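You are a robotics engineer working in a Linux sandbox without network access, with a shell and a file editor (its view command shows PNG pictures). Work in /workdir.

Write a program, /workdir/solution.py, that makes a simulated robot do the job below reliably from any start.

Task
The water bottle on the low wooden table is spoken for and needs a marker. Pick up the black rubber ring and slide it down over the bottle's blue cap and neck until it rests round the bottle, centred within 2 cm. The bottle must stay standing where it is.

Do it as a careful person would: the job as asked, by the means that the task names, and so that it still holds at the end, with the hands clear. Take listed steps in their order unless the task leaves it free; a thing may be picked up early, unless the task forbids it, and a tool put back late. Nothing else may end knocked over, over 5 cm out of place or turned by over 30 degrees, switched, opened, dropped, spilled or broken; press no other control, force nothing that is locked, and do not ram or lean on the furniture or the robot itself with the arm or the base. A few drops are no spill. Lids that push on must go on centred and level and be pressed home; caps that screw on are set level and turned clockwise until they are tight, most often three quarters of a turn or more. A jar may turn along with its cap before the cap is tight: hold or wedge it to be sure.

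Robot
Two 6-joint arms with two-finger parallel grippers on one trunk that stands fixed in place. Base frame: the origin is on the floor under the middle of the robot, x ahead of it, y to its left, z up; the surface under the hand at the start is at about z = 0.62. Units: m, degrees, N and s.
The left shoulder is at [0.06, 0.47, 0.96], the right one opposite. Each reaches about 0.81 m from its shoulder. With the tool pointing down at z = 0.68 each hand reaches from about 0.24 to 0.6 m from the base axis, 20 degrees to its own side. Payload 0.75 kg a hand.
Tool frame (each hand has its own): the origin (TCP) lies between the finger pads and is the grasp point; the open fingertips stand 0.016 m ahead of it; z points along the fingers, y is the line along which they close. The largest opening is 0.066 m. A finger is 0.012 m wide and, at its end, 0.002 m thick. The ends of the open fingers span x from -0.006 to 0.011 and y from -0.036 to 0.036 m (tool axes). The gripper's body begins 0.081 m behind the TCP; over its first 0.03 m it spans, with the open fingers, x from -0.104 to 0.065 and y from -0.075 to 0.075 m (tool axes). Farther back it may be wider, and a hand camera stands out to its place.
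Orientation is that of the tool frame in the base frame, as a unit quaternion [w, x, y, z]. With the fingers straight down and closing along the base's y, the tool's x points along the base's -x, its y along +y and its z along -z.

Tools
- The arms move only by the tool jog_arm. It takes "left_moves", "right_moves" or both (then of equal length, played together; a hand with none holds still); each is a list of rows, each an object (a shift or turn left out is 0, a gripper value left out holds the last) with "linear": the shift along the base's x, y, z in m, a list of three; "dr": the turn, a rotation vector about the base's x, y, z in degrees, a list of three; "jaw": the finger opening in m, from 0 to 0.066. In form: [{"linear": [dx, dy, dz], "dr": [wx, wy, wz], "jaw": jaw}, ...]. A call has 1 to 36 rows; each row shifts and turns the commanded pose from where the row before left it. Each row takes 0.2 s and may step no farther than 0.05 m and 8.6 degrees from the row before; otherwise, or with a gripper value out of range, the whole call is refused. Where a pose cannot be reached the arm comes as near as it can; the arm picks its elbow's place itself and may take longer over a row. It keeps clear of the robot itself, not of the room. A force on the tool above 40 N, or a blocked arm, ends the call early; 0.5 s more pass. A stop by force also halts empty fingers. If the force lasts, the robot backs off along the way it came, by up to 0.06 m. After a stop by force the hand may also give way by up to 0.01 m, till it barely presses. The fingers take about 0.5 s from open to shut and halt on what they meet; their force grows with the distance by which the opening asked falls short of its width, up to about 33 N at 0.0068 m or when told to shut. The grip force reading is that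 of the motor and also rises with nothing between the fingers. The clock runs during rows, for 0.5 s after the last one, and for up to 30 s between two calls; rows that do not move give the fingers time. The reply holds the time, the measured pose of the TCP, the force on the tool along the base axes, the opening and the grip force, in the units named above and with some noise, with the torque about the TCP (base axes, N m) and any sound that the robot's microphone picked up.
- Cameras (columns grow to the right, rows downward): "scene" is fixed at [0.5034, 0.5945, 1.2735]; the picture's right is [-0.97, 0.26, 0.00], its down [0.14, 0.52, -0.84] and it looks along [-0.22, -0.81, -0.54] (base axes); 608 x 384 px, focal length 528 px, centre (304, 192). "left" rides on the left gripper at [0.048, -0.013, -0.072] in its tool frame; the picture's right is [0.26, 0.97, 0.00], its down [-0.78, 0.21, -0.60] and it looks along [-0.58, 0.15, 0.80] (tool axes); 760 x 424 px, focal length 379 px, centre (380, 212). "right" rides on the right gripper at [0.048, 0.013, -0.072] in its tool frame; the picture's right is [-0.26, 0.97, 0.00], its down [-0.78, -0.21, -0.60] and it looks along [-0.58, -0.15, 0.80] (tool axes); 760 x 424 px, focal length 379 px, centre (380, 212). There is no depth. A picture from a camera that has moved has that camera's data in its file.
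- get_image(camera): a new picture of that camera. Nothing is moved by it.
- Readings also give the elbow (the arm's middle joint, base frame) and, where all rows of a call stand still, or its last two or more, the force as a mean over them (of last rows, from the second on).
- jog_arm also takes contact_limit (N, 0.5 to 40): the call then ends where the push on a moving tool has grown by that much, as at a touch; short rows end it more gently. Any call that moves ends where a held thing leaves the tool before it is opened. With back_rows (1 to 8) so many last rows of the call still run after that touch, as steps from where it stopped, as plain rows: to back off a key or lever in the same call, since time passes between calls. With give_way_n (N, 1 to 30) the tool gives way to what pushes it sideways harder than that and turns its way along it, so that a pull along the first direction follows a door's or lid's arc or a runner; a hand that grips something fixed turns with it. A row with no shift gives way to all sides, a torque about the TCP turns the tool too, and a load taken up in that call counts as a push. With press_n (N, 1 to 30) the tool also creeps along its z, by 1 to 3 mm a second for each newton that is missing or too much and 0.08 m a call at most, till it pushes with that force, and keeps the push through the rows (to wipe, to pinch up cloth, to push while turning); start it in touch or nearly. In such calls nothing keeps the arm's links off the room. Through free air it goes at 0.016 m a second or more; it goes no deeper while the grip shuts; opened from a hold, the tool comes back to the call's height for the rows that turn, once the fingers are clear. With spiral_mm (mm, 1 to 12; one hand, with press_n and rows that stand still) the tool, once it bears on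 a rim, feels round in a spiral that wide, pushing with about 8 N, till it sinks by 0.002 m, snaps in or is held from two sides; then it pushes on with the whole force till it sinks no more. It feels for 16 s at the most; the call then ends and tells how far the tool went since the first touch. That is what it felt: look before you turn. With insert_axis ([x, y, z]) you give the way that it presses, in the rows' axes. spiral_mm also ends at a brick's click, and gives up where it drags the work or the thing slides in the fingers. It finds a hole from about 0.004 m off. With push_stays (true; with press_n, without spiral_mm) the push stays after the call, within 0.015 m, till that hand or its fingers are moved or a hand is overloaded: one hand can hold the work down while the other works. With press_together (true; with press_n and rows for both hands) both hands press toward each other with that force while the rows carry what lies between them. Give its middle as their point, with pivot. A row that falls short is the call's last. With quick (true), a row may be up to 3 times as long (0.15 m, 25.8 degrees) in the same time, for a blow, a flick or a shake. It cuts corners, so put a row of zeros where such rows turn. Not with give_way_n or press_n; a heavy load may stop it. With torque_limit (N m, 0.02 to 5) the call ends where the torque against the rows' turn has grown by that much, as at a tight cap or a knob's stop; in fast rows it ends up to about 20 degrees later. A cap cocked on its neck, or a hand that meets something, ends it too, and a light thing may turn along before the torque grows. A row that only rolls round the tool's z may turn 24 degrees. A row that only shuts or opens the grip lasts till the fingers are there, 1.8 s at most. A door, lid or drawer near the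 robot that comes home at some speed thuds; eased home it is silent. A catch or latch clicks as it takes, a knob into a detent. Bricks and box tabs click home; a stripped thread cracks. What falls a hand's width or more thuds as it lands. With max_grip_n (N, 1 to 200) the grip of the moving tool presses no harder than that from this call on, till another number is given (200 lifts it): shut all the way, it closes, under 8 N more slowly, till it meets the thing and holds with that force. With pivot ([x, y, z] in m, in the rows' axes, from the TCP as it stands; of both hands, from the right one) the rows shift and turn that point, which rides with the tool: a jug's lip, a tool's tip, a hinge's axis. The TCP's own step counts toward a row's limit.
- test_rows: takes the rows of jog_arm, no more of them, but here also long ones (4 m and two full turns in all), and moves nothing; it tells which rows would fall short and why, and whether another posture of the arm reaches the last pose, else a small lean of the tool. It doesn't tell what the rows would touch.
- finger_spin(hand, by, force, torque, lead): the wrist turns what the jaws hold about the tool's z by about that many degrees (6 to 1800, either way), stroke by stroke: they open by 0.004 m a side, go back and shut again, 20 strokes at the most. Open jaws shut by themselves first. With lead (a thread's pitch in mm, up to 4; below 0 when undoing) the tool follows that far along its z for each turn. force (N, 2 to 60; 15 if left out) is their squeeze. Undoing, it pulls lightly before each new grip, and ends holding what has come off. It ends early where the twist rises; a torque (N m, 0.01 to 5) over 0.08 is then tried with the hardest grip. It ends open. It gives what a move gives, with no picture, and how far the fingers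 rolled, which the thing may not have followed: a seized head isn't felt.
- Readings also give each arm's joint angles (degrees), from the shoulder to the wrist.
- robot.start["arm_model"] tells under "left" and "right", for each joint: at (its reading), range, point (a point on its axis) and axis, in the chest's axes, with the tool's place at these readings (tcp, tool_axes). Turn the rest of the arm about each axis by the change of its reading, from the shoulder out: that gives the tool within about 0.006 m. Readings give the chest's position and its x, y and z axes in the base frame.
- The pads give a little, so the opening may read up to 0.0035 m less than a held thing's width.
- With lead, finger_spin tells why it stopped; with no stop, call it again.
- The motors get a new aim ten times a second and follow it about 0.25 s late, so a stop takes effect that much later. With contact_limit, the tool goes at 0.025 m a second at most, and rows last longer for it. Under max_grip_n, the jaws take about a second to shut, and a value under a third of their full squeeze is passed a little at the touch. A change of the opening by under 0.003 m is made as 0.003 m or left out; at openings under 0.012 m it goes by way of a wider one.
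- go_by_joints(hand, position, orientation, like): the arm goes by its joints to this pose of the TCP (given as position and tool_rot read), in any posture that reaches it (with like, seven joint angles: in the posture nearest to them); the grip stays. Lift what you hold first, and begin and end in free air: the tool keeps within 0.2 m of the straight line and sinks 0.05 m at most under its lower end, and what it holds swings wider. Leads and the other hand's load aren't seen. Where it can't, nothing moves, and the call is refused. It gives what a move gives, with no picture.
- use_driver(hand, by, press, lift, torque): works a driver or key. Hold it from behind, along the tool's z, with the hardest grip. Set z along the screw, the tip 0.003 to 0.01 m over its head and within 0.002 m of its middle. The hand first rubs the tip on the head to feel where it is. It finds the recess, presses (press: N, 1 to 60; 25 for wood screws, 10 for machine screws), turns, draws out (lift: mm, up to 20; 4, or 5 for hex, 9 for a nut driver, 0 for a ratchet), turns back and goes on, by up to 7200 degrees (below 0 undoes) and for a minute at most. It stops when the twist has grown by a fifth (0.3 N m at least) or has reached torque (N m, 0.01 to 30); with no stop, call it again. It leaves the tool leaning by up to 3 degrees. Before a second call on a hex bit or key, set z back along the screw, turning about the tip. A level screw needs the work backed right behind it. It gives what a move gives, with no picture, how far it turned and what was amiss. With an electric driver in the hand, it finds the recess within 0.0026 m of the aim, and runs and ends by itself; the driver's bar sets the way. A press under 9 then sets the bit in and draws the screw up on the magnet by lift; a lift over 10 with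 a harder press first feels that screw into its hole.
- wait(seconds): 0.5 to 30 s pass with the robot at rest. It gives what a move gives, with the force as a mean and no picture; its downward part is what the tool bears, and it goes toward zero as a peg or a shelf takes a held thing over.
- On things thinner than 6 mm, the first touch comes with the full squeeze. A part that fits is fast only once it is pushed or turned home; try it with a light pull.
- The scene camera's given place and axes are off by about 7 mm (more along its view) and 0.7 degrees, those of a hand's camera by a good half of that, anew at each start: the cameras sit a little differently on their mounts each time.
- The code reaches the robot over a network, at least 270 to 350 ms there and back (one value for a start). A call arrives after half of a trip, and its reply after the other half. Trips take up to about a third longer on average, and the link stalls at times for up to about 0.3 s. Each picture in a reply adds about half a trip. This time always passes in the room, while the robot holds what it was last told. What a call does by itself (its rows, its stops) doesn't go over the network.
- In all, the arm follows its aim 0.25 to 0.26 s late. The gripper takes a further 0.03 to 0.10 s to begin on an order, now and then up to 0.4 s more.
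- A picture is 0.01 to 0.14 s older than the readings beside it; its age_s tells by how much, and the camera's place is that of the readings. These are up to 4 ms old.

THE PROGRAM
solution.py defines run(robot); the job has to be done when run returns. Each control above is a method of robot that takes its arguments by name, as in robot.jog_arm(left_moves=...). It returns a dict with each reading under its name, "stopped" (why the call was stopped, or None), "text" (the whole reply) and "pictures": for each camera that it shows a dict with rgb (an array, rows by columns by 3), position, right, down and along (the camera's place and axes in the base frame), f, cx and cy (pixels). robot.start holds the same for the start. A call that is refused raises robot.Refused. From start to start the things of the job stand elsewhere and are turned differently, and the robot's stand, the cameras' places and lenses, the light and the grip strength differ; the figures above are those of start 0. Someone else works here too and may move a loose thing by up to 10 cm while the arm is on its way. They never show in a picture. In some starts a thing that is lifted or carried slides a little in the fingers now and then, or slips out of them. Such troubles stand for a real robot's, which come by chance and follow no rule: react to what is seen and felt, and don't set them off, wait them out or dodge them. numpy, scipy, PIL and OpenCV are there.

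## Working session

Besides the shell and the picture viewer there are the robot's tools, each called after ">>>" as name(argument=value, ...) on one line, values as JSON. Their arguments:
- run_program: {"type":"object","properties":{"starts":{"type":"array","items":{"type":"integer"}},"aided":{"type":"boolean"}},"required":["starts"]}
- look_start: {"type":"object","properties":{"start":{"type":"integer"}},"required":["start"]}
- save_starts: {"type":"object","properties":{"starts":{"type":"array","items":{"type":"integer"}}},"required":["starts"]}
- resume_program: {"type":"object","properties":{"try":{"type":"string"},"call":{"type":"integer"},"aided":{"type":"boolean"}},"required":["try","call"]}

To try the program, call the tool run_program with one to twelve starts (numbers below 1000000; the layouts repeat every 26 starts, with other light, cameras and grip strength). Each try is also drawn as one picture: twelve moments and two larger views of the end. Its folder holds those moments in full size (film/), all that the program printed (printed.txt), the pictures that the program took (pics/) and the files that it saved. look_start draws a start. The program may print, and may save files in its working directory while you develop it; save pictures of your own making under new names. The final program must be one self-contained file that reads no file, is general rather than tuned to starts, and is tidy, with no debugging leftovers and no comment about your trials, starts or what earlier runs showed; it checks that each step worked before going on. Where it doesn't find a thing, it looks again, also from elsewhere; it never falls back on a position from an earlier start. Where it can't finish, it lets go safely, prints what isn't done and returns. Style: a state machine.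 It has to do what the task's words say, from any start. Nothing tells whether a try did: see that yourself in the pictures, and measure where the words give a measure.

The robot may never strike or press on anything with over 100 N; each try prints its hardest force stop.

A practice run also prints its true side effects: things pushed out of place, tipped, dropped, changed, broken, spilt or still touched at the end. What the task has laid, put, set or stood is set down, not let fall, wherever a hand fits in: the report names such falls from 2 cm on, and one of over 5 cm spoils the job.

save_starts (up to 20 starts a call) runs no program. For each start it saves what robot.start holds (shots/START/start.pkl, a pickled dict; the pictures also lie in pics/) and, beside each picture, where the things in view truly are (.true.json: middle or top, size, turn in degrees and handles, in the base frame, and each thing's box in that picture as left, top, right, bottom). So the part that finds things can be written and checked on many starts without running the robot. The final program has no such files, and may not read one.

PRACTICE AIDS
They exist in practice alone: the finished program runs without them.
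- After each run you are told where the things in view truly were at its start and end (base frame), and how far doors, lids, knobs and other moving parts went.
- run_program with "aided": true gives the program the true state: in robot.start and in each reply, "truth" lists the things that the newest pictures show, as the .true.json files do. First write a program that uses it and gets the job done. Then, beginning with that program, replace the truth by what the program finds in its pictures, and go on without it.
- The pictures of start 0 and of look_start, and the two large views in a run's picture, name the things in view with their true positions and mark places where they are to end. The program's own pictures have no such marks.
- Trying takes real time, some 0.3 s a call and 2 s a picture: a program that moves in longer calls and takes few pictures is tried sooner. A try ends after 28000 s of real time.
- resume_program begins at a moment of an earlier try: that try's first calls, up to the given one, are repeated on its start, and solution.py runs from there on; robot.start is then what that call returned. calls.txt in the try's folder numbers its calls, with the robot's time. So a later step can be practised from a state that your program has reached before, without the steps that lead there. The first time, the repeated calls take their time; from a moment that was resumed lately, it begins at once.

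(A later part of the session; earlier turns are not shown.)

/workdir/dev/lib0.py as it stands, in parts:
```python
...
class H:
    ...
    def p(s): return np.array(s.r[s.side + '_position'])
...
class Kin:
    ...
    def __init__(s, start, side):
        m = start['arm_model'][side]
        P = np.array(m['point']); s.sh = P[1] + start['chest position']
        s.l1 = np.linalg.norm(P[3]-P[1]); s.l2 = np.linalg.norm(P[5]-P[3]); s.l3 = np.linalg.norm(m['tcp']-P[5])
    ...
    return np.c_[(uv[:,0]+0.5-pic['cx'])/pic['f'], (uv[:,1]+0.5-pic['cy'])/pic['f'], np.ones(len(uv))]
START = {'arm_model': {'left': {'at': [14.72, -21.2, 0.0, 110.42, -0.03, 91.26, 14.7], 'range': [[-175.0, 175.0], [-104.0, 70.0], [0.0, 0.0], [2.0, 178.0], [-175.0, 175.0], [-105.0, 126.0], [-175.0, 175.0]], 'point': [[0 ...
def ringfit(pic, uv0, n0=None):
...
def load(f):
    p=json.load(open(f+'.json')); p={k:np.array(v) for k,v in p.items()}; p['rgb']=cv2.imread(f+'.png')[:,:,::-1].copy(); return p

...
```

View /workdir/dev/m.png

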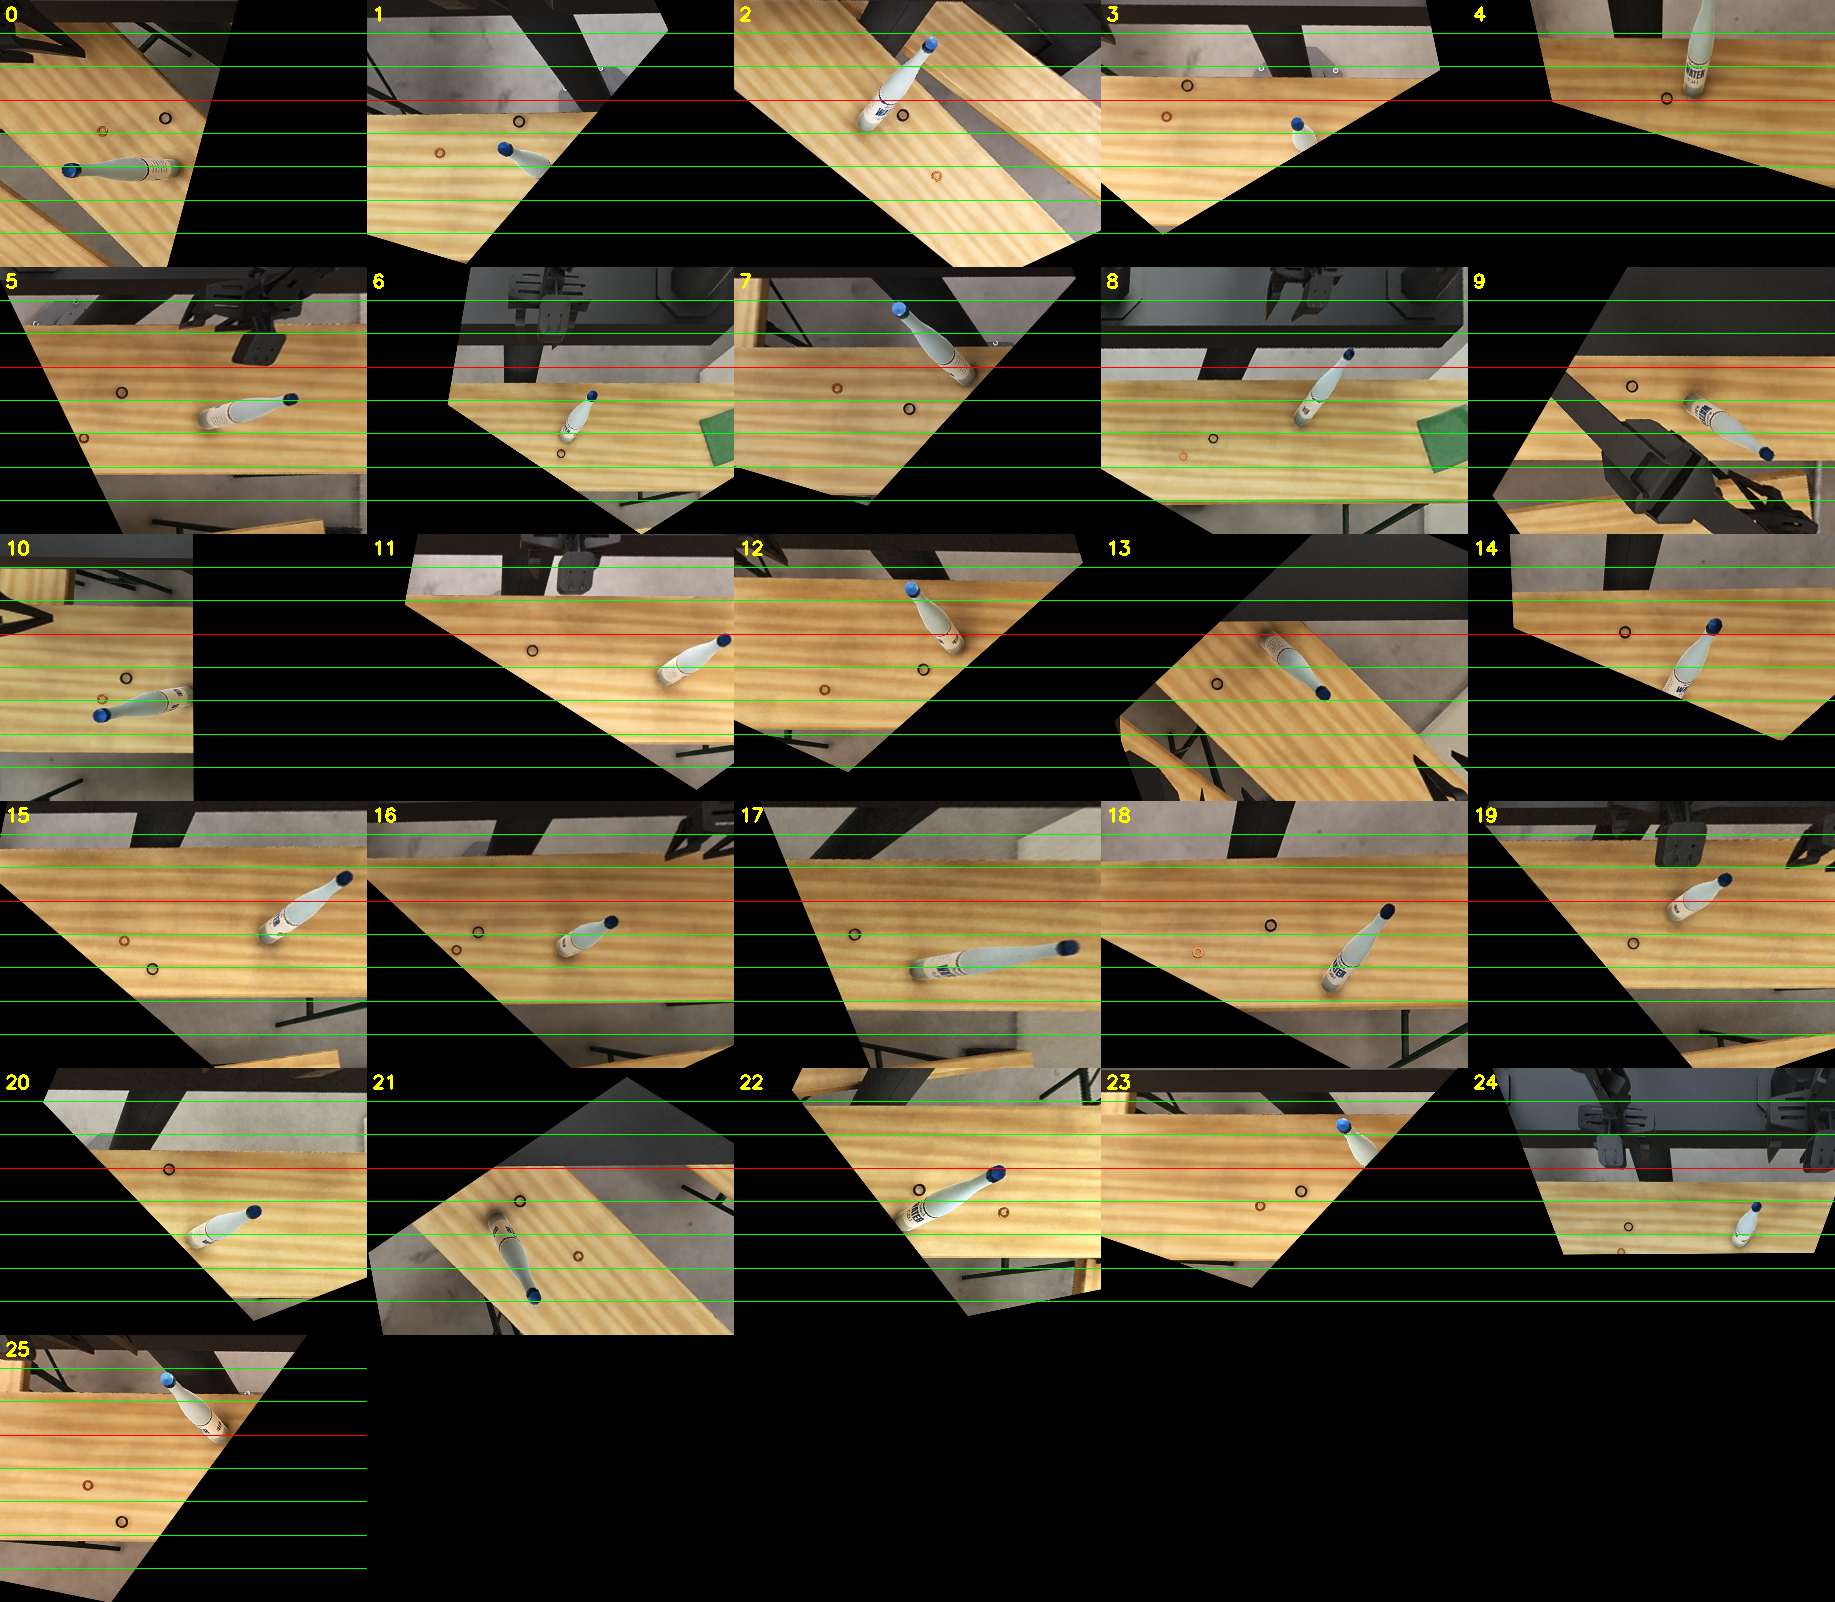

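```bash
mkdir -p /workdir/src; cd /workdir; cat > src/a_base.py <<'EOF'
"""Put the black rubber ring on the water bottle, level and centred on its blue cap.

The job is a state machine (class Job). The scene camera tells roughly where the ring and the cap
are. All fine work is done from the hand camera, which sees fingertips, ring and cap in one picture,
so that the errors of the arm's readings drop out. Lengths are in m and angles in degrees.
"""
from collections import namedtuple

import cv2
import numpy as np
from scipy import ndimage
from scipy.optimize import least_squares
from scipy.spatial.transform import Rotation

UP = np.array([0.0, 0.0, 1.0])
TABLE_Z = 0.62

RING_RADIUS = 0.0154  # of the wall's centre line
RING_HALF = 0.0025  # half the wall's width and height
RING_CHAMFER = 0.0012
RING_Z = TABLE_Z + RING_HALF

CAP_Z = TABLE_Z + 0.225  # height of the cap's upper rim
CAP_TOP_RADIUS, CAP_SKIRT_RADIUS, CAP_HEIGHT, CAP_SIDES = 0.0143, 0.0153, 0.0077, 10
SEAT_HEIGHT = 0.0043  # of the ring's middle over the rim, when the ring comes to bear

JAW_OPEN = 0.050
JAW_HOLD = 0.032  # holds the ring and leaves it nearly round
TIP = np.array([0.0025, 0.0, 0.016])  # middle of the fingertips' ends, tool axes
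TIP_HALF_WIDTH = 0.005

TRAVEL_Z = CAP_Z + 0.055  # fingertip height at which the hand passes over the bottle
HOVER = 0.07  # distance of the fingertips from the ring for the first close look


def unit(v):
    return v / np.linalg.norm(v, axis=-1, keepdims=True)


def turn(axis, degrees):
    """Rotation matrices about 'x', 'y' or 'z', one for each angle."""
    vector = np.multiply.outer(np.radians(degrees), np.eye(3)["xyz".index(axis)])
    return Rotation.from_rotvec(vector.reshape(-1, 3)).as_matrix().reshape(*np.shape(degrees), 3, 3)


def attitude(yaw, tilt):
    """Tool axes with the fingers down, their ends level, and tilted toward the heading yaw."""
    return turn("z", yaw) @ turn("y", 180.0 - np.asarray(tilt))


def align(a, b):
    """The small rotation that takes direction a to direction b."""
    return Rotation.from_rotvec(np.cross(a, b)).as_matrix()


def across(v, normal):
    """The part of v at right angles to the normal."""
    return v - normal * (v @ normal)


def frame(normal, y):
    """Axes whose z is the normal and whose y is as near to y as can be."""
    y = unit(across(y, normal))
    return np.column_stack([np.cross(y, normal), y, normal])


EOF
cat > src/c_plan.py <<'EOF'
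# ------------------------------------------------------------------ kinematics and planning

class Linkage:
    """An arm's kinematics. Joints: pan, shoulder, elbow (0 is straight), roll, pitch, twist."""

    FLANGE = np.array([[0.0, 0.0, 1.0], [0.0, 1.0, 0.0], [-1.0, 0.0, 0.0]])
    READINGS = [0, 1, 3, 4, 5, 6]

    def __init__(self, start, side):
        model = start["arm_model"][side]
        points = np.array(model["point"])
        shoulder, elbow, wrist = points[1], points[3], points[5]
        self.shoulder = shoulder + start["chest position"]
        self.upper = np.linalg.norm(elbow - shoulder)
        self.fore = np.linalg.norm(wrist - elbow)
        self.hand = np.linalg.norm(model["tcp"] - wrist)
        self.signs = np.array([-1, 1, 1, -1, 1, -1]) if side == "left" else np.ones(6)
        now = self.joints(model["tcp"] + np.array(start["chest position"]), np.transpose(model["tool_axes"]))
        crank = now[1] - model["at"][1]
        self.zero = np.array([0, crank, -crank, 0, 0, 0])
        limits = np.array(model["range"])[self.READINGS] + self.zero[:, None]
        self.low = np.maximum(limits[:, 0], [-120, -60, 14, -120, 11, -170])
        self.high = np.minimum(limits[:, 1], [120, 120, 150, 120, 122, 170])

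    def from_readings(self, angles):
        return np.array(angles)[self.READINGS] * self.signs + self.zero

    def pose(self, q):
        """Position and axes of the tool."""
        forearm = turn("z", q[0]) @ turn("y", q[1] + q[2] - 90)
        axes = forearm @ turn("x", q[3]) @ turn("y", q[4]) @ turn("x", q[5]) @ self.FLANGE
        return self.elbow(q) + self.fore * forearm[:, 0] + self.hand * axes[:, 2], axes

    def elbow(self, q):
        pan, lean = np.radians(q[..., 0]), np.radians(q[..., 1])
        way = np.stack([np.cos(pan) * np.sin(lean), np.sin(pan) * np.sin(lean), np.cos(lean)], -1)
        return self.shoulder + self.upper * way

    def joints(self, position, axes):
        """Joint angles for one or many tool poses; the elbow is straight where they are out of reach."""
        x, y, z = np.moveaxis(position - self.hand * axes[..., 2] - self.shoulder, -1, 0)
        cosine = (x * x + y * y + z * z - self.upper ** 2 - self.fore ** 2) / (2 * self.upper * self.fore)
        bend = np.arccos(np.clip(cosine, -1, 1))
        lean = np.arctan2(np.hypot(x, y), z) - np.arctan2(
            self.fore * np.sin(bend), self.upper + self.fore * np.cos(bend))
        pan, lean, bend = np.degrees([np.arctan2(y, x), lean, bend])
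        m = turn("y", 90 - lean - bend) @ turn("z", -pan) @ axes @ self.FLANGE.T
        wrist = np.degrees([np.arctan2(m[..., 1, 0], -m[..., 2, 0]), np.arccos(np.clip(m[..., 0, 0], -1, 1)),
                            np.arctan2(m[..., 0, 1], m[..., 0, 2])])
        return np.stack([pan, lean, bend, *wrist], -1)

    def margin(self, q):
        """How far the joint that is nearest to the end of its range is from it."""
        return np.minimum(q - self.low, self.high - q).min(-1)

    def bearing(self, point):
        """The heading from the shoulder to a point."""
        return np.degrees(np.arctan2(point[1] - self.shoulder[1], point[0] - self.shoulder[0]))


# Balls that cover the hand (tool x, y, z, radius) and the bottle (depth under the cap's rim, radius).
HAND_BALLS = np.array(
    [(0.052, 0, -0.076, 0.024), (-0.080, 0, -0.108, 0.034), (-0.045, 0, -0.120, 0.025),
     (0, 0, -0.085, 0.033), (0, 0, -0.120, 0.038), (0, 0, -0.160, 0.043), (0, 0, -0.200, 0.040)]
    + [(x, side * y, z, r) for side in (-1, 1) for x, y, z, r in
       [(0, 0.030, -0.005, 0.016), (0.014, 0.045, -0.045, 0.020), (-0.014, 0.045, -0.045, 0.020),
        (0, 0.032, -0.085, 0.030), (0.008, 0.062, -0.085, 0.022), (-0.008, 0.062, -0.085, 0.022)]])
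FOREARM_BALLS = np.array([(0.12, 0.036), (0.25, 0.036), (0.38, 0.036), (0.52, 0.030), (0.68, 0.026)])
BOTTLE_BALLS = np.array([(0.010, 0.018), (0.030, 0.018), (0.050, 0.021), (0.070, 0.026), (0.090, 0.030),
                         (0.115, 0.031), (0.140, 0.031), (0.165, 0.031), (0.190, 0.031), (0.215, 0.031)])
PLATE_FRONT, PLATE_Z = 0.18, (0.78, 0.84)  # the robot's mounting plate

TILTS = np.arange(-30.0, 36.0, 2.5)
SWINGS = np.arange(-150.0, 151.0, 15.0)  # headings of the tool, counted from the arm's bearing
STANDOFFS = np.array([0.0, 0.05, 0.10])  # how far from the bottle the way down begins
RELAY_COST = 4.5

Approach = namedtuple("Approach", "cost yaw tilt top")
Plan = namedtuple("Plan", "cost side pick spot put")


def pose_margins(linkage, tips, axes, cap):
    """For many poses: the joints' margin and the arm's distances from the bottle and from the plate."""
    tcp = tips - axes @ TIP
    q = linkage.joints(tcp, axes)
    wrist = (tcp - linkage.hand * axes[..., 2])[..., None, :]
    hand = tcp[..., None, :] + HAND_BALLS[:, :3] @ np.swapaxes(axes, -1, -2)
    balls = np.concatenate([hand, wrist + FOREARM_BALLS[:, :1] * (linkage.elbow(q)[..., None, :] - wrist)], -2)
    radii = np.r_[HAND_BALLS[:, 3], FOREARM_BALLS[:, 1]]
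    x, y, z = np.moveaxis(balls, -1, 0)
    aside = (x - cap[0]) ** 2 + (y - cap[1]) ** 2
    bottle = np.min([np.sqrt(aside + (z - CAP_Z + depth) ** 2) - r for depth, r in BOTTLE_BALLS], 0)
    plate = np.hypot(np.maximum(x - PLATE_FRONT, 0), z - np.clip(z, *PLATE_Z))
    return linkage.margin(q), (bottle - radii).min(-1), (plate - radii).min(-1)


def shortfall(value, least, wanted):
    """A cost that is 0 from the wanted value on, 1 at the least value and infinite below that."""
    return np.where(value < least, np.inf, np.clip((wanted - value) / (wanted - least), 0, None) ** 2)


def table_approaches(linkage, spot, cap, swings=SWINGS):
    """For each tilt, the best way down to a spot on the table."""
    yaws = linkage.bearing(spot) + swings
    axes = attitude(*np.meshgrid(yaws, TILTS))[:, :, None, None]
    hover = spot - HOVER * axes[..., 2]
    top = hover + STANDOFFS[:, None, None] * unit((spot - cap) * [1, 1, 0])
    top[..., 2] = TRAVEL_Z
    low = spot + np.array([[0.0], [0.5]]) * (hover - spot)
    high = hover + np.linspace(0, 1, 6)[:, None] * (top - hover)
    joint, bottle, plate = (
        np.minimum(a.min(-1), b.min(-1) - allowance) for a, b, allowance in zip(
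            pose_margins(linkage, low, axes, cap), pose_margins(linkage, high, axes, cap), (0, 0.01, 0)))
    cost = (2 * shortfall(joint, 1.0, 5.0) + 12 * shortfall(bottle, 0.004, 0.045) + 3 * shortfall(plate, 0.02, 0.05)
            + (TILTS[:, None, None] / 25) ** 2 + (swings[:, None] / 100) ** 2 + 4 * STANDOFFS)
    best = [np.unravel_index(c.argmin(), c.shape) for c in cost]
    return [Approach(cost[i, j, k], yaws[j], TILTS[i], top[i, j, k, 0]) for i, (j, k) in enumerate(best)]


def cap_approaches(linkage, cap):
    """For each tilt, the best heading with which to come down on the cap."""
    yaws = linkage.bearing(cap) + SWINGS
    axes = attitude(*np.meshgrid(yaws, TILTS))[:, :, None]
    ends = np.array([cap, [cap[0], cap[1], TRAVEL_Z]])
    joint, _, plate = (m.min(-1) for m in pose_margins(linkage, ends, axes, cap))
    cost = (2 * shortfall(joint, 3.0, 12.0) + 3 * shortfall(plate, 0.02, 0.05)
            + (np.maximum(TILTS, 0)[:, None] / 12) ** 2 + (SWINGS / 100) ** 2)
    return [Approach(c.min(), yaws[c.argmin()], tilt, ends[1]) for c, tilt in zip(cost, TILTS)]


def best_pair(picks, puts):
    """The ring stays level only if it is put down with the tilt that it was picked up with."""
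    return min(((a.cost + b.cost, a, b) for a, b in zip(picks, puts)), key=lambda option: option[0])


def make_plan(linkages, ring, cap, free_spots):
    """The easiest next move: to the cap, or first to a free spot from which the cap is easier."""
    picks = {side: table_approaches(linkage, ring, cap) for side, linkage in linkages.items()}
    puts = {side: cap_approaches(linkage, cap) for side, linkage in linkages.items()}
    plans = []
    for side in linkages:
        cost, pick, put = best_pair(picks[side], puts[side])
        plans.append(Plan(cost, side, pick, None, put))
    easiest_pick = min(pick.cost for side in linkages for pick in picks[side])
    if min(plan.cost for plan in plans) > easiest_pick + RELAY_COST:
        for spot in free_spots:
            ways = {side: table_approaches(linkage, spot, cap, SWINGS[8:13:2]) for side, linkage in linkages.items()}
            onward = min(best_pair(ways[side], puts[side])[0] for side in linkages)
            for side in linkages:
                cost, pick, put = best_pair(picks[side], ways[side])
                cost += onward - put.cost / 2 + RELAY_COST + np.linalg.norm(spot - ring)
                plans.append(Plan(cost, side, pick, spot, put))
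    return min((plan for plan in plans if np.isfinite(plan.cost)), key=lambda plan: plan.cost, default=None)


EOF
cat > dev/tplan.py <<'EOF'
import pickle,json,time
exec(open('src/a_base.py').read()); exec(open('src/c_plan.py').read())
np.set_printoptions(precision=3,suppress=True,linewidth=200)
for s in range(26):
    st=pickle.load(open(f'shots/{s}/start.pkl','rb'))
    th={t['name']:np.array(t['centre']) for t in json.load(open(f'shots/{s}/pics/000_scene.true.json'))['things']}
    r,b=th['rubber sealing ring'],th['water bottle']; b[2]=CAP_Z
    L={k:Linkage(st,k) for k in ('left','right')}
    spots=[np.array([x,y,RING_Z]) for x in np.arange(0.3,0.5,0.03) for y in np.arange(-0.2,0.3,0.03)]
    t=time.time(); p=make_plan(L,r,b,spots); t=time.time()-t
    if p is None: print(s,None); continue
    l=L[p.side]; ax=attitude(p.pick.yaw,p.pick.tilt); hov=r-HOVER*ax[:,2]
    m=pose_margins(l,np.array([r,hov]+[hov+f*(p.pick.top-hov) for f in (.25,.5,.75,1)]),ax,b)
    print(f'{s:2d} {t:.1f}s cost {p.cost:.1f} {p.side:5s} pick c{p.pick.cost:.1f} swing {p.pick.yaw-l.bearing(r):.0f} tilt {p.pick.tilt} off {np.linalg.norm((p.pick.top-hov)[:2]):.2f} jm {m[0].min():.1f} clr',(m[1]*1000).round(),f'plate {m[2].min():.2f} put c{p.put.cost:.1f} swing {p.put.yaw-l.bearing(b if p.spot is None else p.spot):.0f}',p.spot, l.zero[1].round(2))
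EOF
python3 dev/tplan.py
```

```text
 0 0.1s cost 3.4 left  pick c0.6 swing 0 tilt 20.0 off 0.00 jm 9.0 clr [ 66.  83.  91.  97. 113. 133.] plate 0.07 put c2.8 swing 0 None 11.21
 1 1.0s cost 4.7 left  pick c1.9 swing 0 tilt 20.0 off 0.00 jm 1.8 clr [ 89.  96. 105. 116. 138. 160.] plate 0.07 put c2.8 swing 0 None 11.21
 2 0.1s cost 4.5 left  pick c2.2 swing 120 tilt -22.5 off 0.00 jm 5.9 clr [ 47.  73.  80.  89.  97. 118.] plate 0.11 put c2.2 swing -150 None 11.19
 3 1.0s cost 7.9 right pick c2.5 swing -15 tilt -5.0 off 0.00 jm 7.4 clr [267. 267. 276. 284. 300. 322.] plate 0.02 put c0.2 swing -30 [ 0.3   -0.02   0.622] 11.22
 4 0.1s cost 5.4 left  pick c5.4 swing 30 tilt -20.0 off 0.00 jm 4.1 clr [20. 43. 50. 61. 71. 96.] plate 0.11 put c0.0 swing 0 None 11.2
 5 1.0s cost 4.9 right pick c0.1 swing 0 tilt 7.5 off 0.00 jm 13.8 clr [146. 163. 170. 185. 210. 243.] plate 0.12 put c0.1 swing 0 [0.33  0.01  0.622] 11.23
 6 0.1s cost 14.1 left  pick c14.1 swing 60 tilt -10.0 off 0.00 jm 1.3 clr [ 4. 18. 24. 39. 56. 85.] plate 0.20 put c0.0 swing 0 None 11.22
 7 0.1s cost 1.7 left  pick c0.6 swing 0 tilt 12.5 off 0.00 jm 3.4 clr [ 46.  63.  74.  80. 106. 143.] plate 0.13 put c1.1 swing 0 None 11.2
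 8 1.1s cost 4.8 right pick c0.1 swing 0 tilt 7.5 off 0.00 jm 13.8 clr [230. 244. 250. 262. 273. 289.] plate 0.08 put c0.1 swing 0 [0.33  0.01  0.622] 11.21
 9 0.1s cost 0.5 left  pick c0.1 swing 0 tilt 7.5 off 0.00 jm 4.9 clr [ 81.  79.  87. 100. 117. 147.] plate 0.08 put c0.4 swing 0 None 11.22
10 1.1s cost 5.3 right pick c0.1 swing 0 tilt 7.5 off 0.00 jm 9.1 clr [ 71.  89.  96. 118. 147. 167.] plate 0.17 put c0.1 swing 0 [0.33  0.01  0.622] 11.22
11 0.1s cost 0.3 left  pick c0.1 swing 0 tilt 5.0 off 0.00 jm 4.2 clr [289. 307. 315. 322. 334. 348.] plate 0.08 put c0.2 swing 0 None 11.22
12 0.1s cost 1.0 left  pick c1.0 swing -45 tilt -7.5 off 0.00 jm 3.4 clr [ 38.  49.  58.  64.  84. 108.] plate 0.13 put c0.0 swing 0 None 11.2
13 0.1s cost 0.0 right pick c0.0 swing 0 tilt 0.0 off 0.00 jm 7.0 clr [ 92.  98. 105. 118. 140. 163.] plate 0.19 put c0.0 swing 0 None 11.22
14 0.1s cost 1.4 left  pick c0.7 swing -30 tilt 10.0 off 0.00 jm 3.4 clr [119. 115. 123. 134. 152. 177.] plate 0.04 put c0.7 swing 0 None 11.2
15 1.0s cost 6.4 right pick c1.3 swing 0 tilt 22.5 off 0.00 jm 3.0 clr [269. 288. 292. 302. 309. 324.] plate 0.16 put c0.8 swing 0 [0.36  0.04  0.622] 11.23
16 1.1s cost 5.0 right pick c0.0 swing 0 tilt 5.0 off 0.00 jm 16.1 clr [150. 163. 169. 184. 208. 229.] plate 0.15 put c0.4 swing -30 [0.3   0.01  0.622] 11.2
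17 1.0s cost 6.0 right pick c0.0 swing 0 tilt 0.0 off 0.00 jm 12.6 clr [ 76.  86.  92. 112. 144. 183.] plate 0.15 put c0.0 swing 0 [ 0.33  -0.02   0.622] 11.21
18 0.1s cost 1.1 left  pick c0.4 swing 0 tilt 10.0 off 0.00 jm 3.6 clr [129. 132. 141. 150. 172. 195.] plate 0.11 put c0.7 swing 0 None 11.24
19 0.1s cost 4.9 right pick c1.0 swing 0 tilt 22.5 off 0.00 jm 3.8 clr [ 64.  84.  91.  98. 115. 135.] plate 0.13 put c3.9 swing 0 None 11.2
20 0.1s cost 0.7 left  pick c0.7 swing 30 tilt 2.5 off 0.00 jm 8.6 clr [122. 129. 137. 147. 160. 185.] plate 0.04 put c0.1 swing 0 None 11.22
21 0.1s cost 6.4 right pick c6.0 swing 120 tilt -17.5 off 0.00 jm 4.8 clr [23. 44. 51. 62. 74. 99.] plate 0.04 put c0.4 swing -60 None 11.2
22 0.1s cost 5.2 left  pick c3.4 swing -105 tilt -20.0 off 0.00 jm 4.6 clr [ 36.  59.  67.  73.  84. 107.] plate 0.03 put c1.8 swing -135 None 11.22
23 0.1s cost 0.0 left  pick c0.0 swing 0 tilt 0.0 off 0.00 jm 8.9 clr [148. 155. 165. 172. 190. 218.] plate 0.11 put c0.0 swing 0 None 11.22
24 1.0s cost 4.8 right pick c0.1 swing 0 tilt 7.5 off 0.00 jm 12.8 clr [323. 337. 345. 354. 369. 390.] plate 0.09 put c0.1 swing 0 [0.33  0.01  0.622] 11.19
25 1.1s cost 5.9 right pick c1.4 swing 0 tilt 25.0 off 0.00 jm 3.2 clr [274. 275. 283. 290. 302. 321.] plate 0.20 put c4.5 swing 0 None 11.21<string>:151: RuntimeWarning: invalid value encountered in scalar subtract
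<string>:151: RuntimeWarning: invalid value encountered in scalar add
```

```bash
cd /workdir; cat > dev/t6.py <<'EOF'
import pickle,json,time,sys
exec(open('src/a_base.py').read()); exec(open('src/c_plan.py').read())
np.set_printoptions(precision=3,suppress=True,linewidth=250)
for s,side in ((6,'left'),(4,'left'),(21,'right')):
    st=pickle.load(open(f'shots/{s}/start.pkl','rb'))
    th={t['name']:np.array(t['centre']) for t in json.load(open(f'shots/{s}/pics/000_scene.true.json'))['things']}
    r,b=th['rubber sealing ring'],th['water bottle']; b[2]=CAP_Z
    l=Linkage(st,side); sw=np.arange(-150,151,10.); tl=np.arange(-50,51,5.)
    ax=attitude(*np.meshgrid(l.bearing(r)+sw,tl))
    j,c,p=pose_margins(l,r,ax,b)
    print('   ',' '.join(f'{int(v):4d}' for v in sw))
    for t,jj,cc in zip(tl,j,c): print(f'{int(t):3d}',' '.join(f'{int(v*1000):4d}' if a>0.5 else '   .' for a,v in zip(jj,cc)))
EOF
python3 dev/t6.py
```

```text
    -150 -140 -130 -120 -110 -100  -90  -80  -70  -60  -50  -40  -30  -20  -10    0   10   20   30   40   50   60   70   80   90  100  110  120  130  140  150
-50    .  -52  -48  -41    .    .    .    .    .    .    .    .    .    .    .    .    .    .    .    .    .    .    .    .    .    .    .   -6  -16  -24    .
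-45  -45  -47  -46  -41    .    .    .    .    .    .    .    .    .    .    .    .    .    .    .    .    .    .    .    .    .    .    .   -9  -18  -24  -34
-40  -52  -48  -50  -41  -44    .    .    .    .    .    .    .    .    .    .    .    .    .    .    .    .    .    .    .    .    .   -3  -12  -19  -29  -42
-35  -55  -44  -48  -42  -48  -38    .    .    .    .    .    .    .    .    .    .    .    .    .    .    .    .    .    .    .    1   -6  -14  -22  -36  -48
-30  -52  -40  -41  -41  -45  -41    .    .    .    .    .    .    .    .    .    .    .    .    .    .    .    .    .    .    .   -1   -9  -15  -27  -39  -44
-25  -54  -41  -33  -37  -47  -38  -33    .    .    .    .    .    .    .    .    .    .    .    .    .    .    .    .    .    2   -5  -11  -20  -31  -38  -47
-20  -44  -36  -27  -29  -40  -40  -36    .    .    .    .    .    .    .    .    .    .    .    .    .    .    .    .    .   -1   -8  -15  -26  -35  -39  -41
-15  -38  -28  -23  -22  -32  -38  -35  -33    .    .    .    .    .    .    .    .    .    .    .    .    .    .    .    0   -5  -12  -23  -32  -36  -38  -34
-10  -38  -27  -17  -15  -26  -35  -36  -34  -30  -21    .    .    .    .    .    .    .    .    .    .    .    4    3   -3   -9  -20  -29  -34  -36  -36  -28
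 -5  -44  -32  -18   -9  -18  -28  -35  -34  -33  -28  -19   -9   -2    2   -4   -9  -12  -14  -13  -10   -5    1   -1   -8  -18  -27  -33  -33  -35  -30  -20
  0  -48  -35  -22   -8  -11  -20  -29  -34  -32  -33  -27  -17   -7    0   -8  -15  -20  -22  -21  -16   -9   -1   -6  -16  -25  -32  -33  -34  -31  -22  -12
  5  -48  -37  -24  -12   -6  -12  -22  -30  -33  -34  -33  -25  -15   -6  -11  -20  -28  -31  -28  -22  -13   -5  -14  -24  -32  -34  -33  -31  -24  -14   -7
 10    .    .  -23  -12   -2   -7  -14  -24  -32  -33  -36  -32  -23  -13  -13  -24  -34  -39  -35  -26  -15  -12  -22  -31  -36  -33  -32  -25  -16    .    .
 15    .    .    .    .   -2   -3   -9  -16  -27  -34  -34  -37  -30  -20  -16  -25  -37  -44  -38  -27  -22  -18  -29  -36  -35  -34  -28    .    .    .    .
 20    .    .    .    .    .    1   -5  -10  -20  -30  -36  -39  -37  -27  -24  -32  -39  -45  -40  -33  -25  -25  -36  -39  -36  -31    .    .    .    .    .
 25    .    .    .    .    .    .   -1   -7  -13  -24  -34  -39  -45  -35    .    .    .  -57  -51  -40  -28  -33  -44  -41  -35    .    .    .    .    .    .
 30    .    .    .    .    .    .    .   -4  -11  -17  -29  -39  -47  -41    .    .    .  -63  -54  -40  -37  -39  -48  -40    .    .    .    .    .    .    .
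 35    .    .    .    .    .    .    .   -1   -8  -15  -25  -38  -46  -43    .    .    .  -61  -54  -41  -44  -41  -45  -40    .    .    .    .    .    .    .
 40    .    .    .    .    .    .    .    .   -6  -14  -20  -33  -46    .    .    .    .    .  -54  -46  -50  -41  -48    .    .    .    .    .    .    .    .
 45    .    .    .    .    .    .    .    .   -2  -11  -19  -26  -39    .    .    .    .    .  -47  -48  -49  -41  -41    .    .    .    .    .    .    .    .
 50    .    .    .    .    .    .    .    .    .   -9  -18  -25    .    .    .    .    .    .    .  -49  -47  -40    .    .    .    .    .    .    .    .    .
    -150 -140 -130 -120 -110 -100  -90  -80  -70  -60  -50  -40  -30  -20  -10    0   10   20   30   40   50   60   70   80   90  100  110  120  130  140  150
-50    .  -27  -19  -11   -1    8    .    .    .    .    .    .    .    .    .    .    .    .    .    .    .    .    .    .    .  -15  -22  -32  -37  -51    .
-45    .  -34  -20  -13   -4    4   14    .    .    .    .    .    .    .    .    .    .    .    .    .    .    .    .    .   -9  -17  -28  -40  -40  -46    .
-40    .  -42  -27  -14   -7    1   10   20    .    .    .    .    .    .    .    .    .    .    .    .    .    .    .   -3  -11  -20  -35  -49  -40  -48    .
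-35    .  -46  -33  -18   -9   -1    7   16   25    .    .    .    .    .    .    .    .    .    .    .    .    .    2   -5  -12  -26  -40  -47  -41  -44    .
-30  -47  -43  -35  -24  -10   -4    3   11   20   28    .    .    .    .    .    .    .    .    .    .    .    7    0   -7  -17  -30  -40  -50  -39  -36  -41
-25  -40  -45  -35  -27  -16   -6    0    7   15   23   25   24    .    .    .    .    .    .    .   19   11    3   -3  -10  -22  -32  -40  -45  -33  -29  -42
-20  -32  -40  -35  -31  -22  -11   -3    3   10   18   18   16   15   15   14   15   16   17   19   14    6    0   -6  -17  -27  -33  -39  -37  -26  -26  -35
-15  -23  -32  -34  -31  -27  -18   -7    0    6   13   12    9    7    6    6    6    8   11   14    9    2   -3  -13  -23  -30  -32  -34  -28  -18  -18  -27
-10  -16  -26  -33  -31  -29  -24  -15   -4    1    8    7    3    0   -1   -2   -1    1    5   10    4   -1  -10  -20  -27  -30  -33  -30  -22  -11  -17  -31
 -5   -8  -19  -28  -31  -28  -28  -22  -13   -3    3    3   -2   -6   -9   -9   -8   -4    0    6    0   -8  -18  -25  -29  -30  -30  -23  -14   -6  -21  -35
  0   -3  -11  -20  -28  -30  -29  -27  -20  -11   -1    0   -7  -13  -17  -18  -15  -10   -3    1   -6  -16  -24  -29  -28  -29  -24  -16   -6   -9  -23  -37
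  5   -5   -4  -12  -22  -28  -28  -30  -27  -19   -9   -2  -11  -19  -25  -26  -23  -15   -6   -4  -14  -24  -29  -29  -29  -25  -17   -7   -1  -12  -24  -36
 10   -6    0   -5  -14  -23  -29  -30  -32  -26  -17   -6  -14  -24  -32  -34  -29  -19   -8  -12  -22  -30  -32  -29  -27  -19   -9   -2   -1  -11  -21  -30
 15   -3    4   -1   -6  -17  -26  -30  -33  -32  -24  -14  -15  -27  -37    .    .    .  -12  -19  -29  -34  -30  -29  -22  -12   -4    2    0   -8  -15  -21
 20    0    6    3   -3  -10  -20  -29  -32  -37  -32  -21  -23  -31    .    .    .    .    .  -27  -35  -35  -32  -25  -15   -5    0    6    3   -1   -6  -10
 25    7   11    7    0   -5  -14  -25  -33  -40  -40  -29  -28  -40    .    .    .    .    .  -35  -43  -35  -29  -19   -8   -2    3   11    9    6    3    1
 30    .    .   12    4   -3   -9  -20  -31  -39  -49  -36  -32  -43    .    .    .    .    .  -44  -45  -35  -25  -13   -6    0    8   16   16   15    .    .
 35    .    .    .    .    0   -7  -15  -28  -40  -47  -41  -40    .    .    .    .    .    .    .  -44  -34  -21  -10   -3    4   12   21    .    .    .    .
 40    .    .    .    .    .   -5  -12  -23  -38  -50  -40  -46    .    .    .    .    .    .    .  -45  -30  -16   -8    0    7   16    .    .    .    .    .
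 45    .    .    .    .    .    .  -10  -17  -32  -45  -41  -48    .    .    .    .    .    .    .  -39  -24  -14   -6    2   11    .    .    .    .    .    .
 50    .    .    .    .    .    .    .  -17  -24  -36  -38  -48    .    .    .    .    .    .    .  -31  -20  -13   -4    5    .    .    .    .    .    .    .
    -150 -140 -130 -120 -110 -100  -90  -80  -70  -60  -50  -40  -30  -20  -10    0   10   20   30   40   50   60   70   80   90  100  110  120  130  140  150
-50  -33  -39  -47    .    .    .    .    .    .    .    .    .    .    .    .    .    .    .    .    .    .    .    .    .    .    .    .    .   38   32   26
-45  -41  -43  -42    .    .    .    .    .    .    .    .    .    .    .    .    .    .    .    .    .    .    .    .    .    .    .    .    .   37   31   25
-40  -46  -41  -42  -40    .    .    .    .    .    .    .    .    .    .    .    .    .    .    .    .    .    .    .    .    .    .    .   42   36   30   21
-35  -42  -44  -37  -39    .    .    .    .    .    .    .    .    .    .    .    .    .    .    .    .    .    .    .    .    .    .    .   41   35   26   17
-30  -46  -40  -30  -39  -55    .    .    .    .    .    .    .    .    .    .    .    .    .    .    .    .    .    .    .    .    .   39   38   30   22   13
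-25  -41  -32  -24  -37  -48    .    .    .    .    .    .    .    .    .    .    .    .    .    .    .    .    .    .    .    .    .   31   31   26   17    9
-20  -33  -23  -20  -29  -41    .    .    .    .    .    .    .    .    .    .    .    .    .    .    .    .    .    .    .    .    .   23   25   21   13    6
-15  -25  -15  -11  -25  -38  -42    .    .    .    .    .    .    .    .    .    .    .    .    .    .    .    .    .    .    .   14   17   20   16    9    2
-10  -18   -8  -15  -31  -46  -53    .    .    .    .    .    .    .    .    .    .    .    .    .    .    .    .    .    .    .    7   11   15   11    4   -4
 -5  -10   -3  -18  -33  -48  -55    .    .    .    .    .    .    .    .    .    .    .    .    .    .    .    .    .    .    .    1    6   12    6   -2  -11
  0   -2   -5  -19  -33  -46  -51  -42  -29  -15    .    .    .    .    .    .    .    .    .    .    .    .    .  -10  -11   -9   -5    1    8    0  -10  -18
  5    .    .    .    .    .    .  -38  -27  -15   -3    2   -6  -15  -21  -22  -24  -22  -15   -5    3   -5  -13  -18  -20  -17    .    .    .    .    .    .
 10    .    .    .    .    .    .    .  -21  -12   -2    7    1   -8  -17  -22  -23  -26  -22  -14   -3   -8  -18  -25  -28    .    .    .    .    .    .    .
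 15    .    .    .    .    .    .    .  -13   -6    0    8    5   -1  -11  -19  -24  -27  -27  -21  -11  -10  -21  -31  -34    .    .    .    .    .    .    .
 20    .    .    .    .    .    .    .   -2    1    6   11    9    3   -4  -15  -23  -26  -32  -28  -19  -17  -25  -33  -36    .    .    .    .    .    .    .
 25    .    .    .    .    .    .    .    .   10   13   16   14    6    0   -9    .  -27  -35  -36  -27  -23  -35  -44    .    .    .    .    .    .    .    .
 30    .    .    .    .    .    .    .    .   21   22   23   18   10    3    .    .    .  -35  -44  -35  -26  -39  -54    .    .    .    .    .    .    .    .
 35    .    .    .    .    .    .    .    .    .   31   31   23   14    6    .    .    .  -35  -45  -42  -33  -38    .    .    .    .    .    .    .    .    .
 40    .    .    .    .    .    .    .    .    .   39   33   27   18    .    .    .    .    .  -45  -43  -39  -39    .    .    .    .    .    .    .    .    .
 45    .    .    .    .    .    .    .    .    .   40   34   29   22    .    .    .    .    .  -44  -43  -42  -41    .    .    .    .    .    .    .    .    .
 50    .    .    .    .    .    .    .    .    .    .   36   30   24    .    .    .    .    .  -37  -42  -45    .    .    .    .    .    .    .    .    .    .
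```

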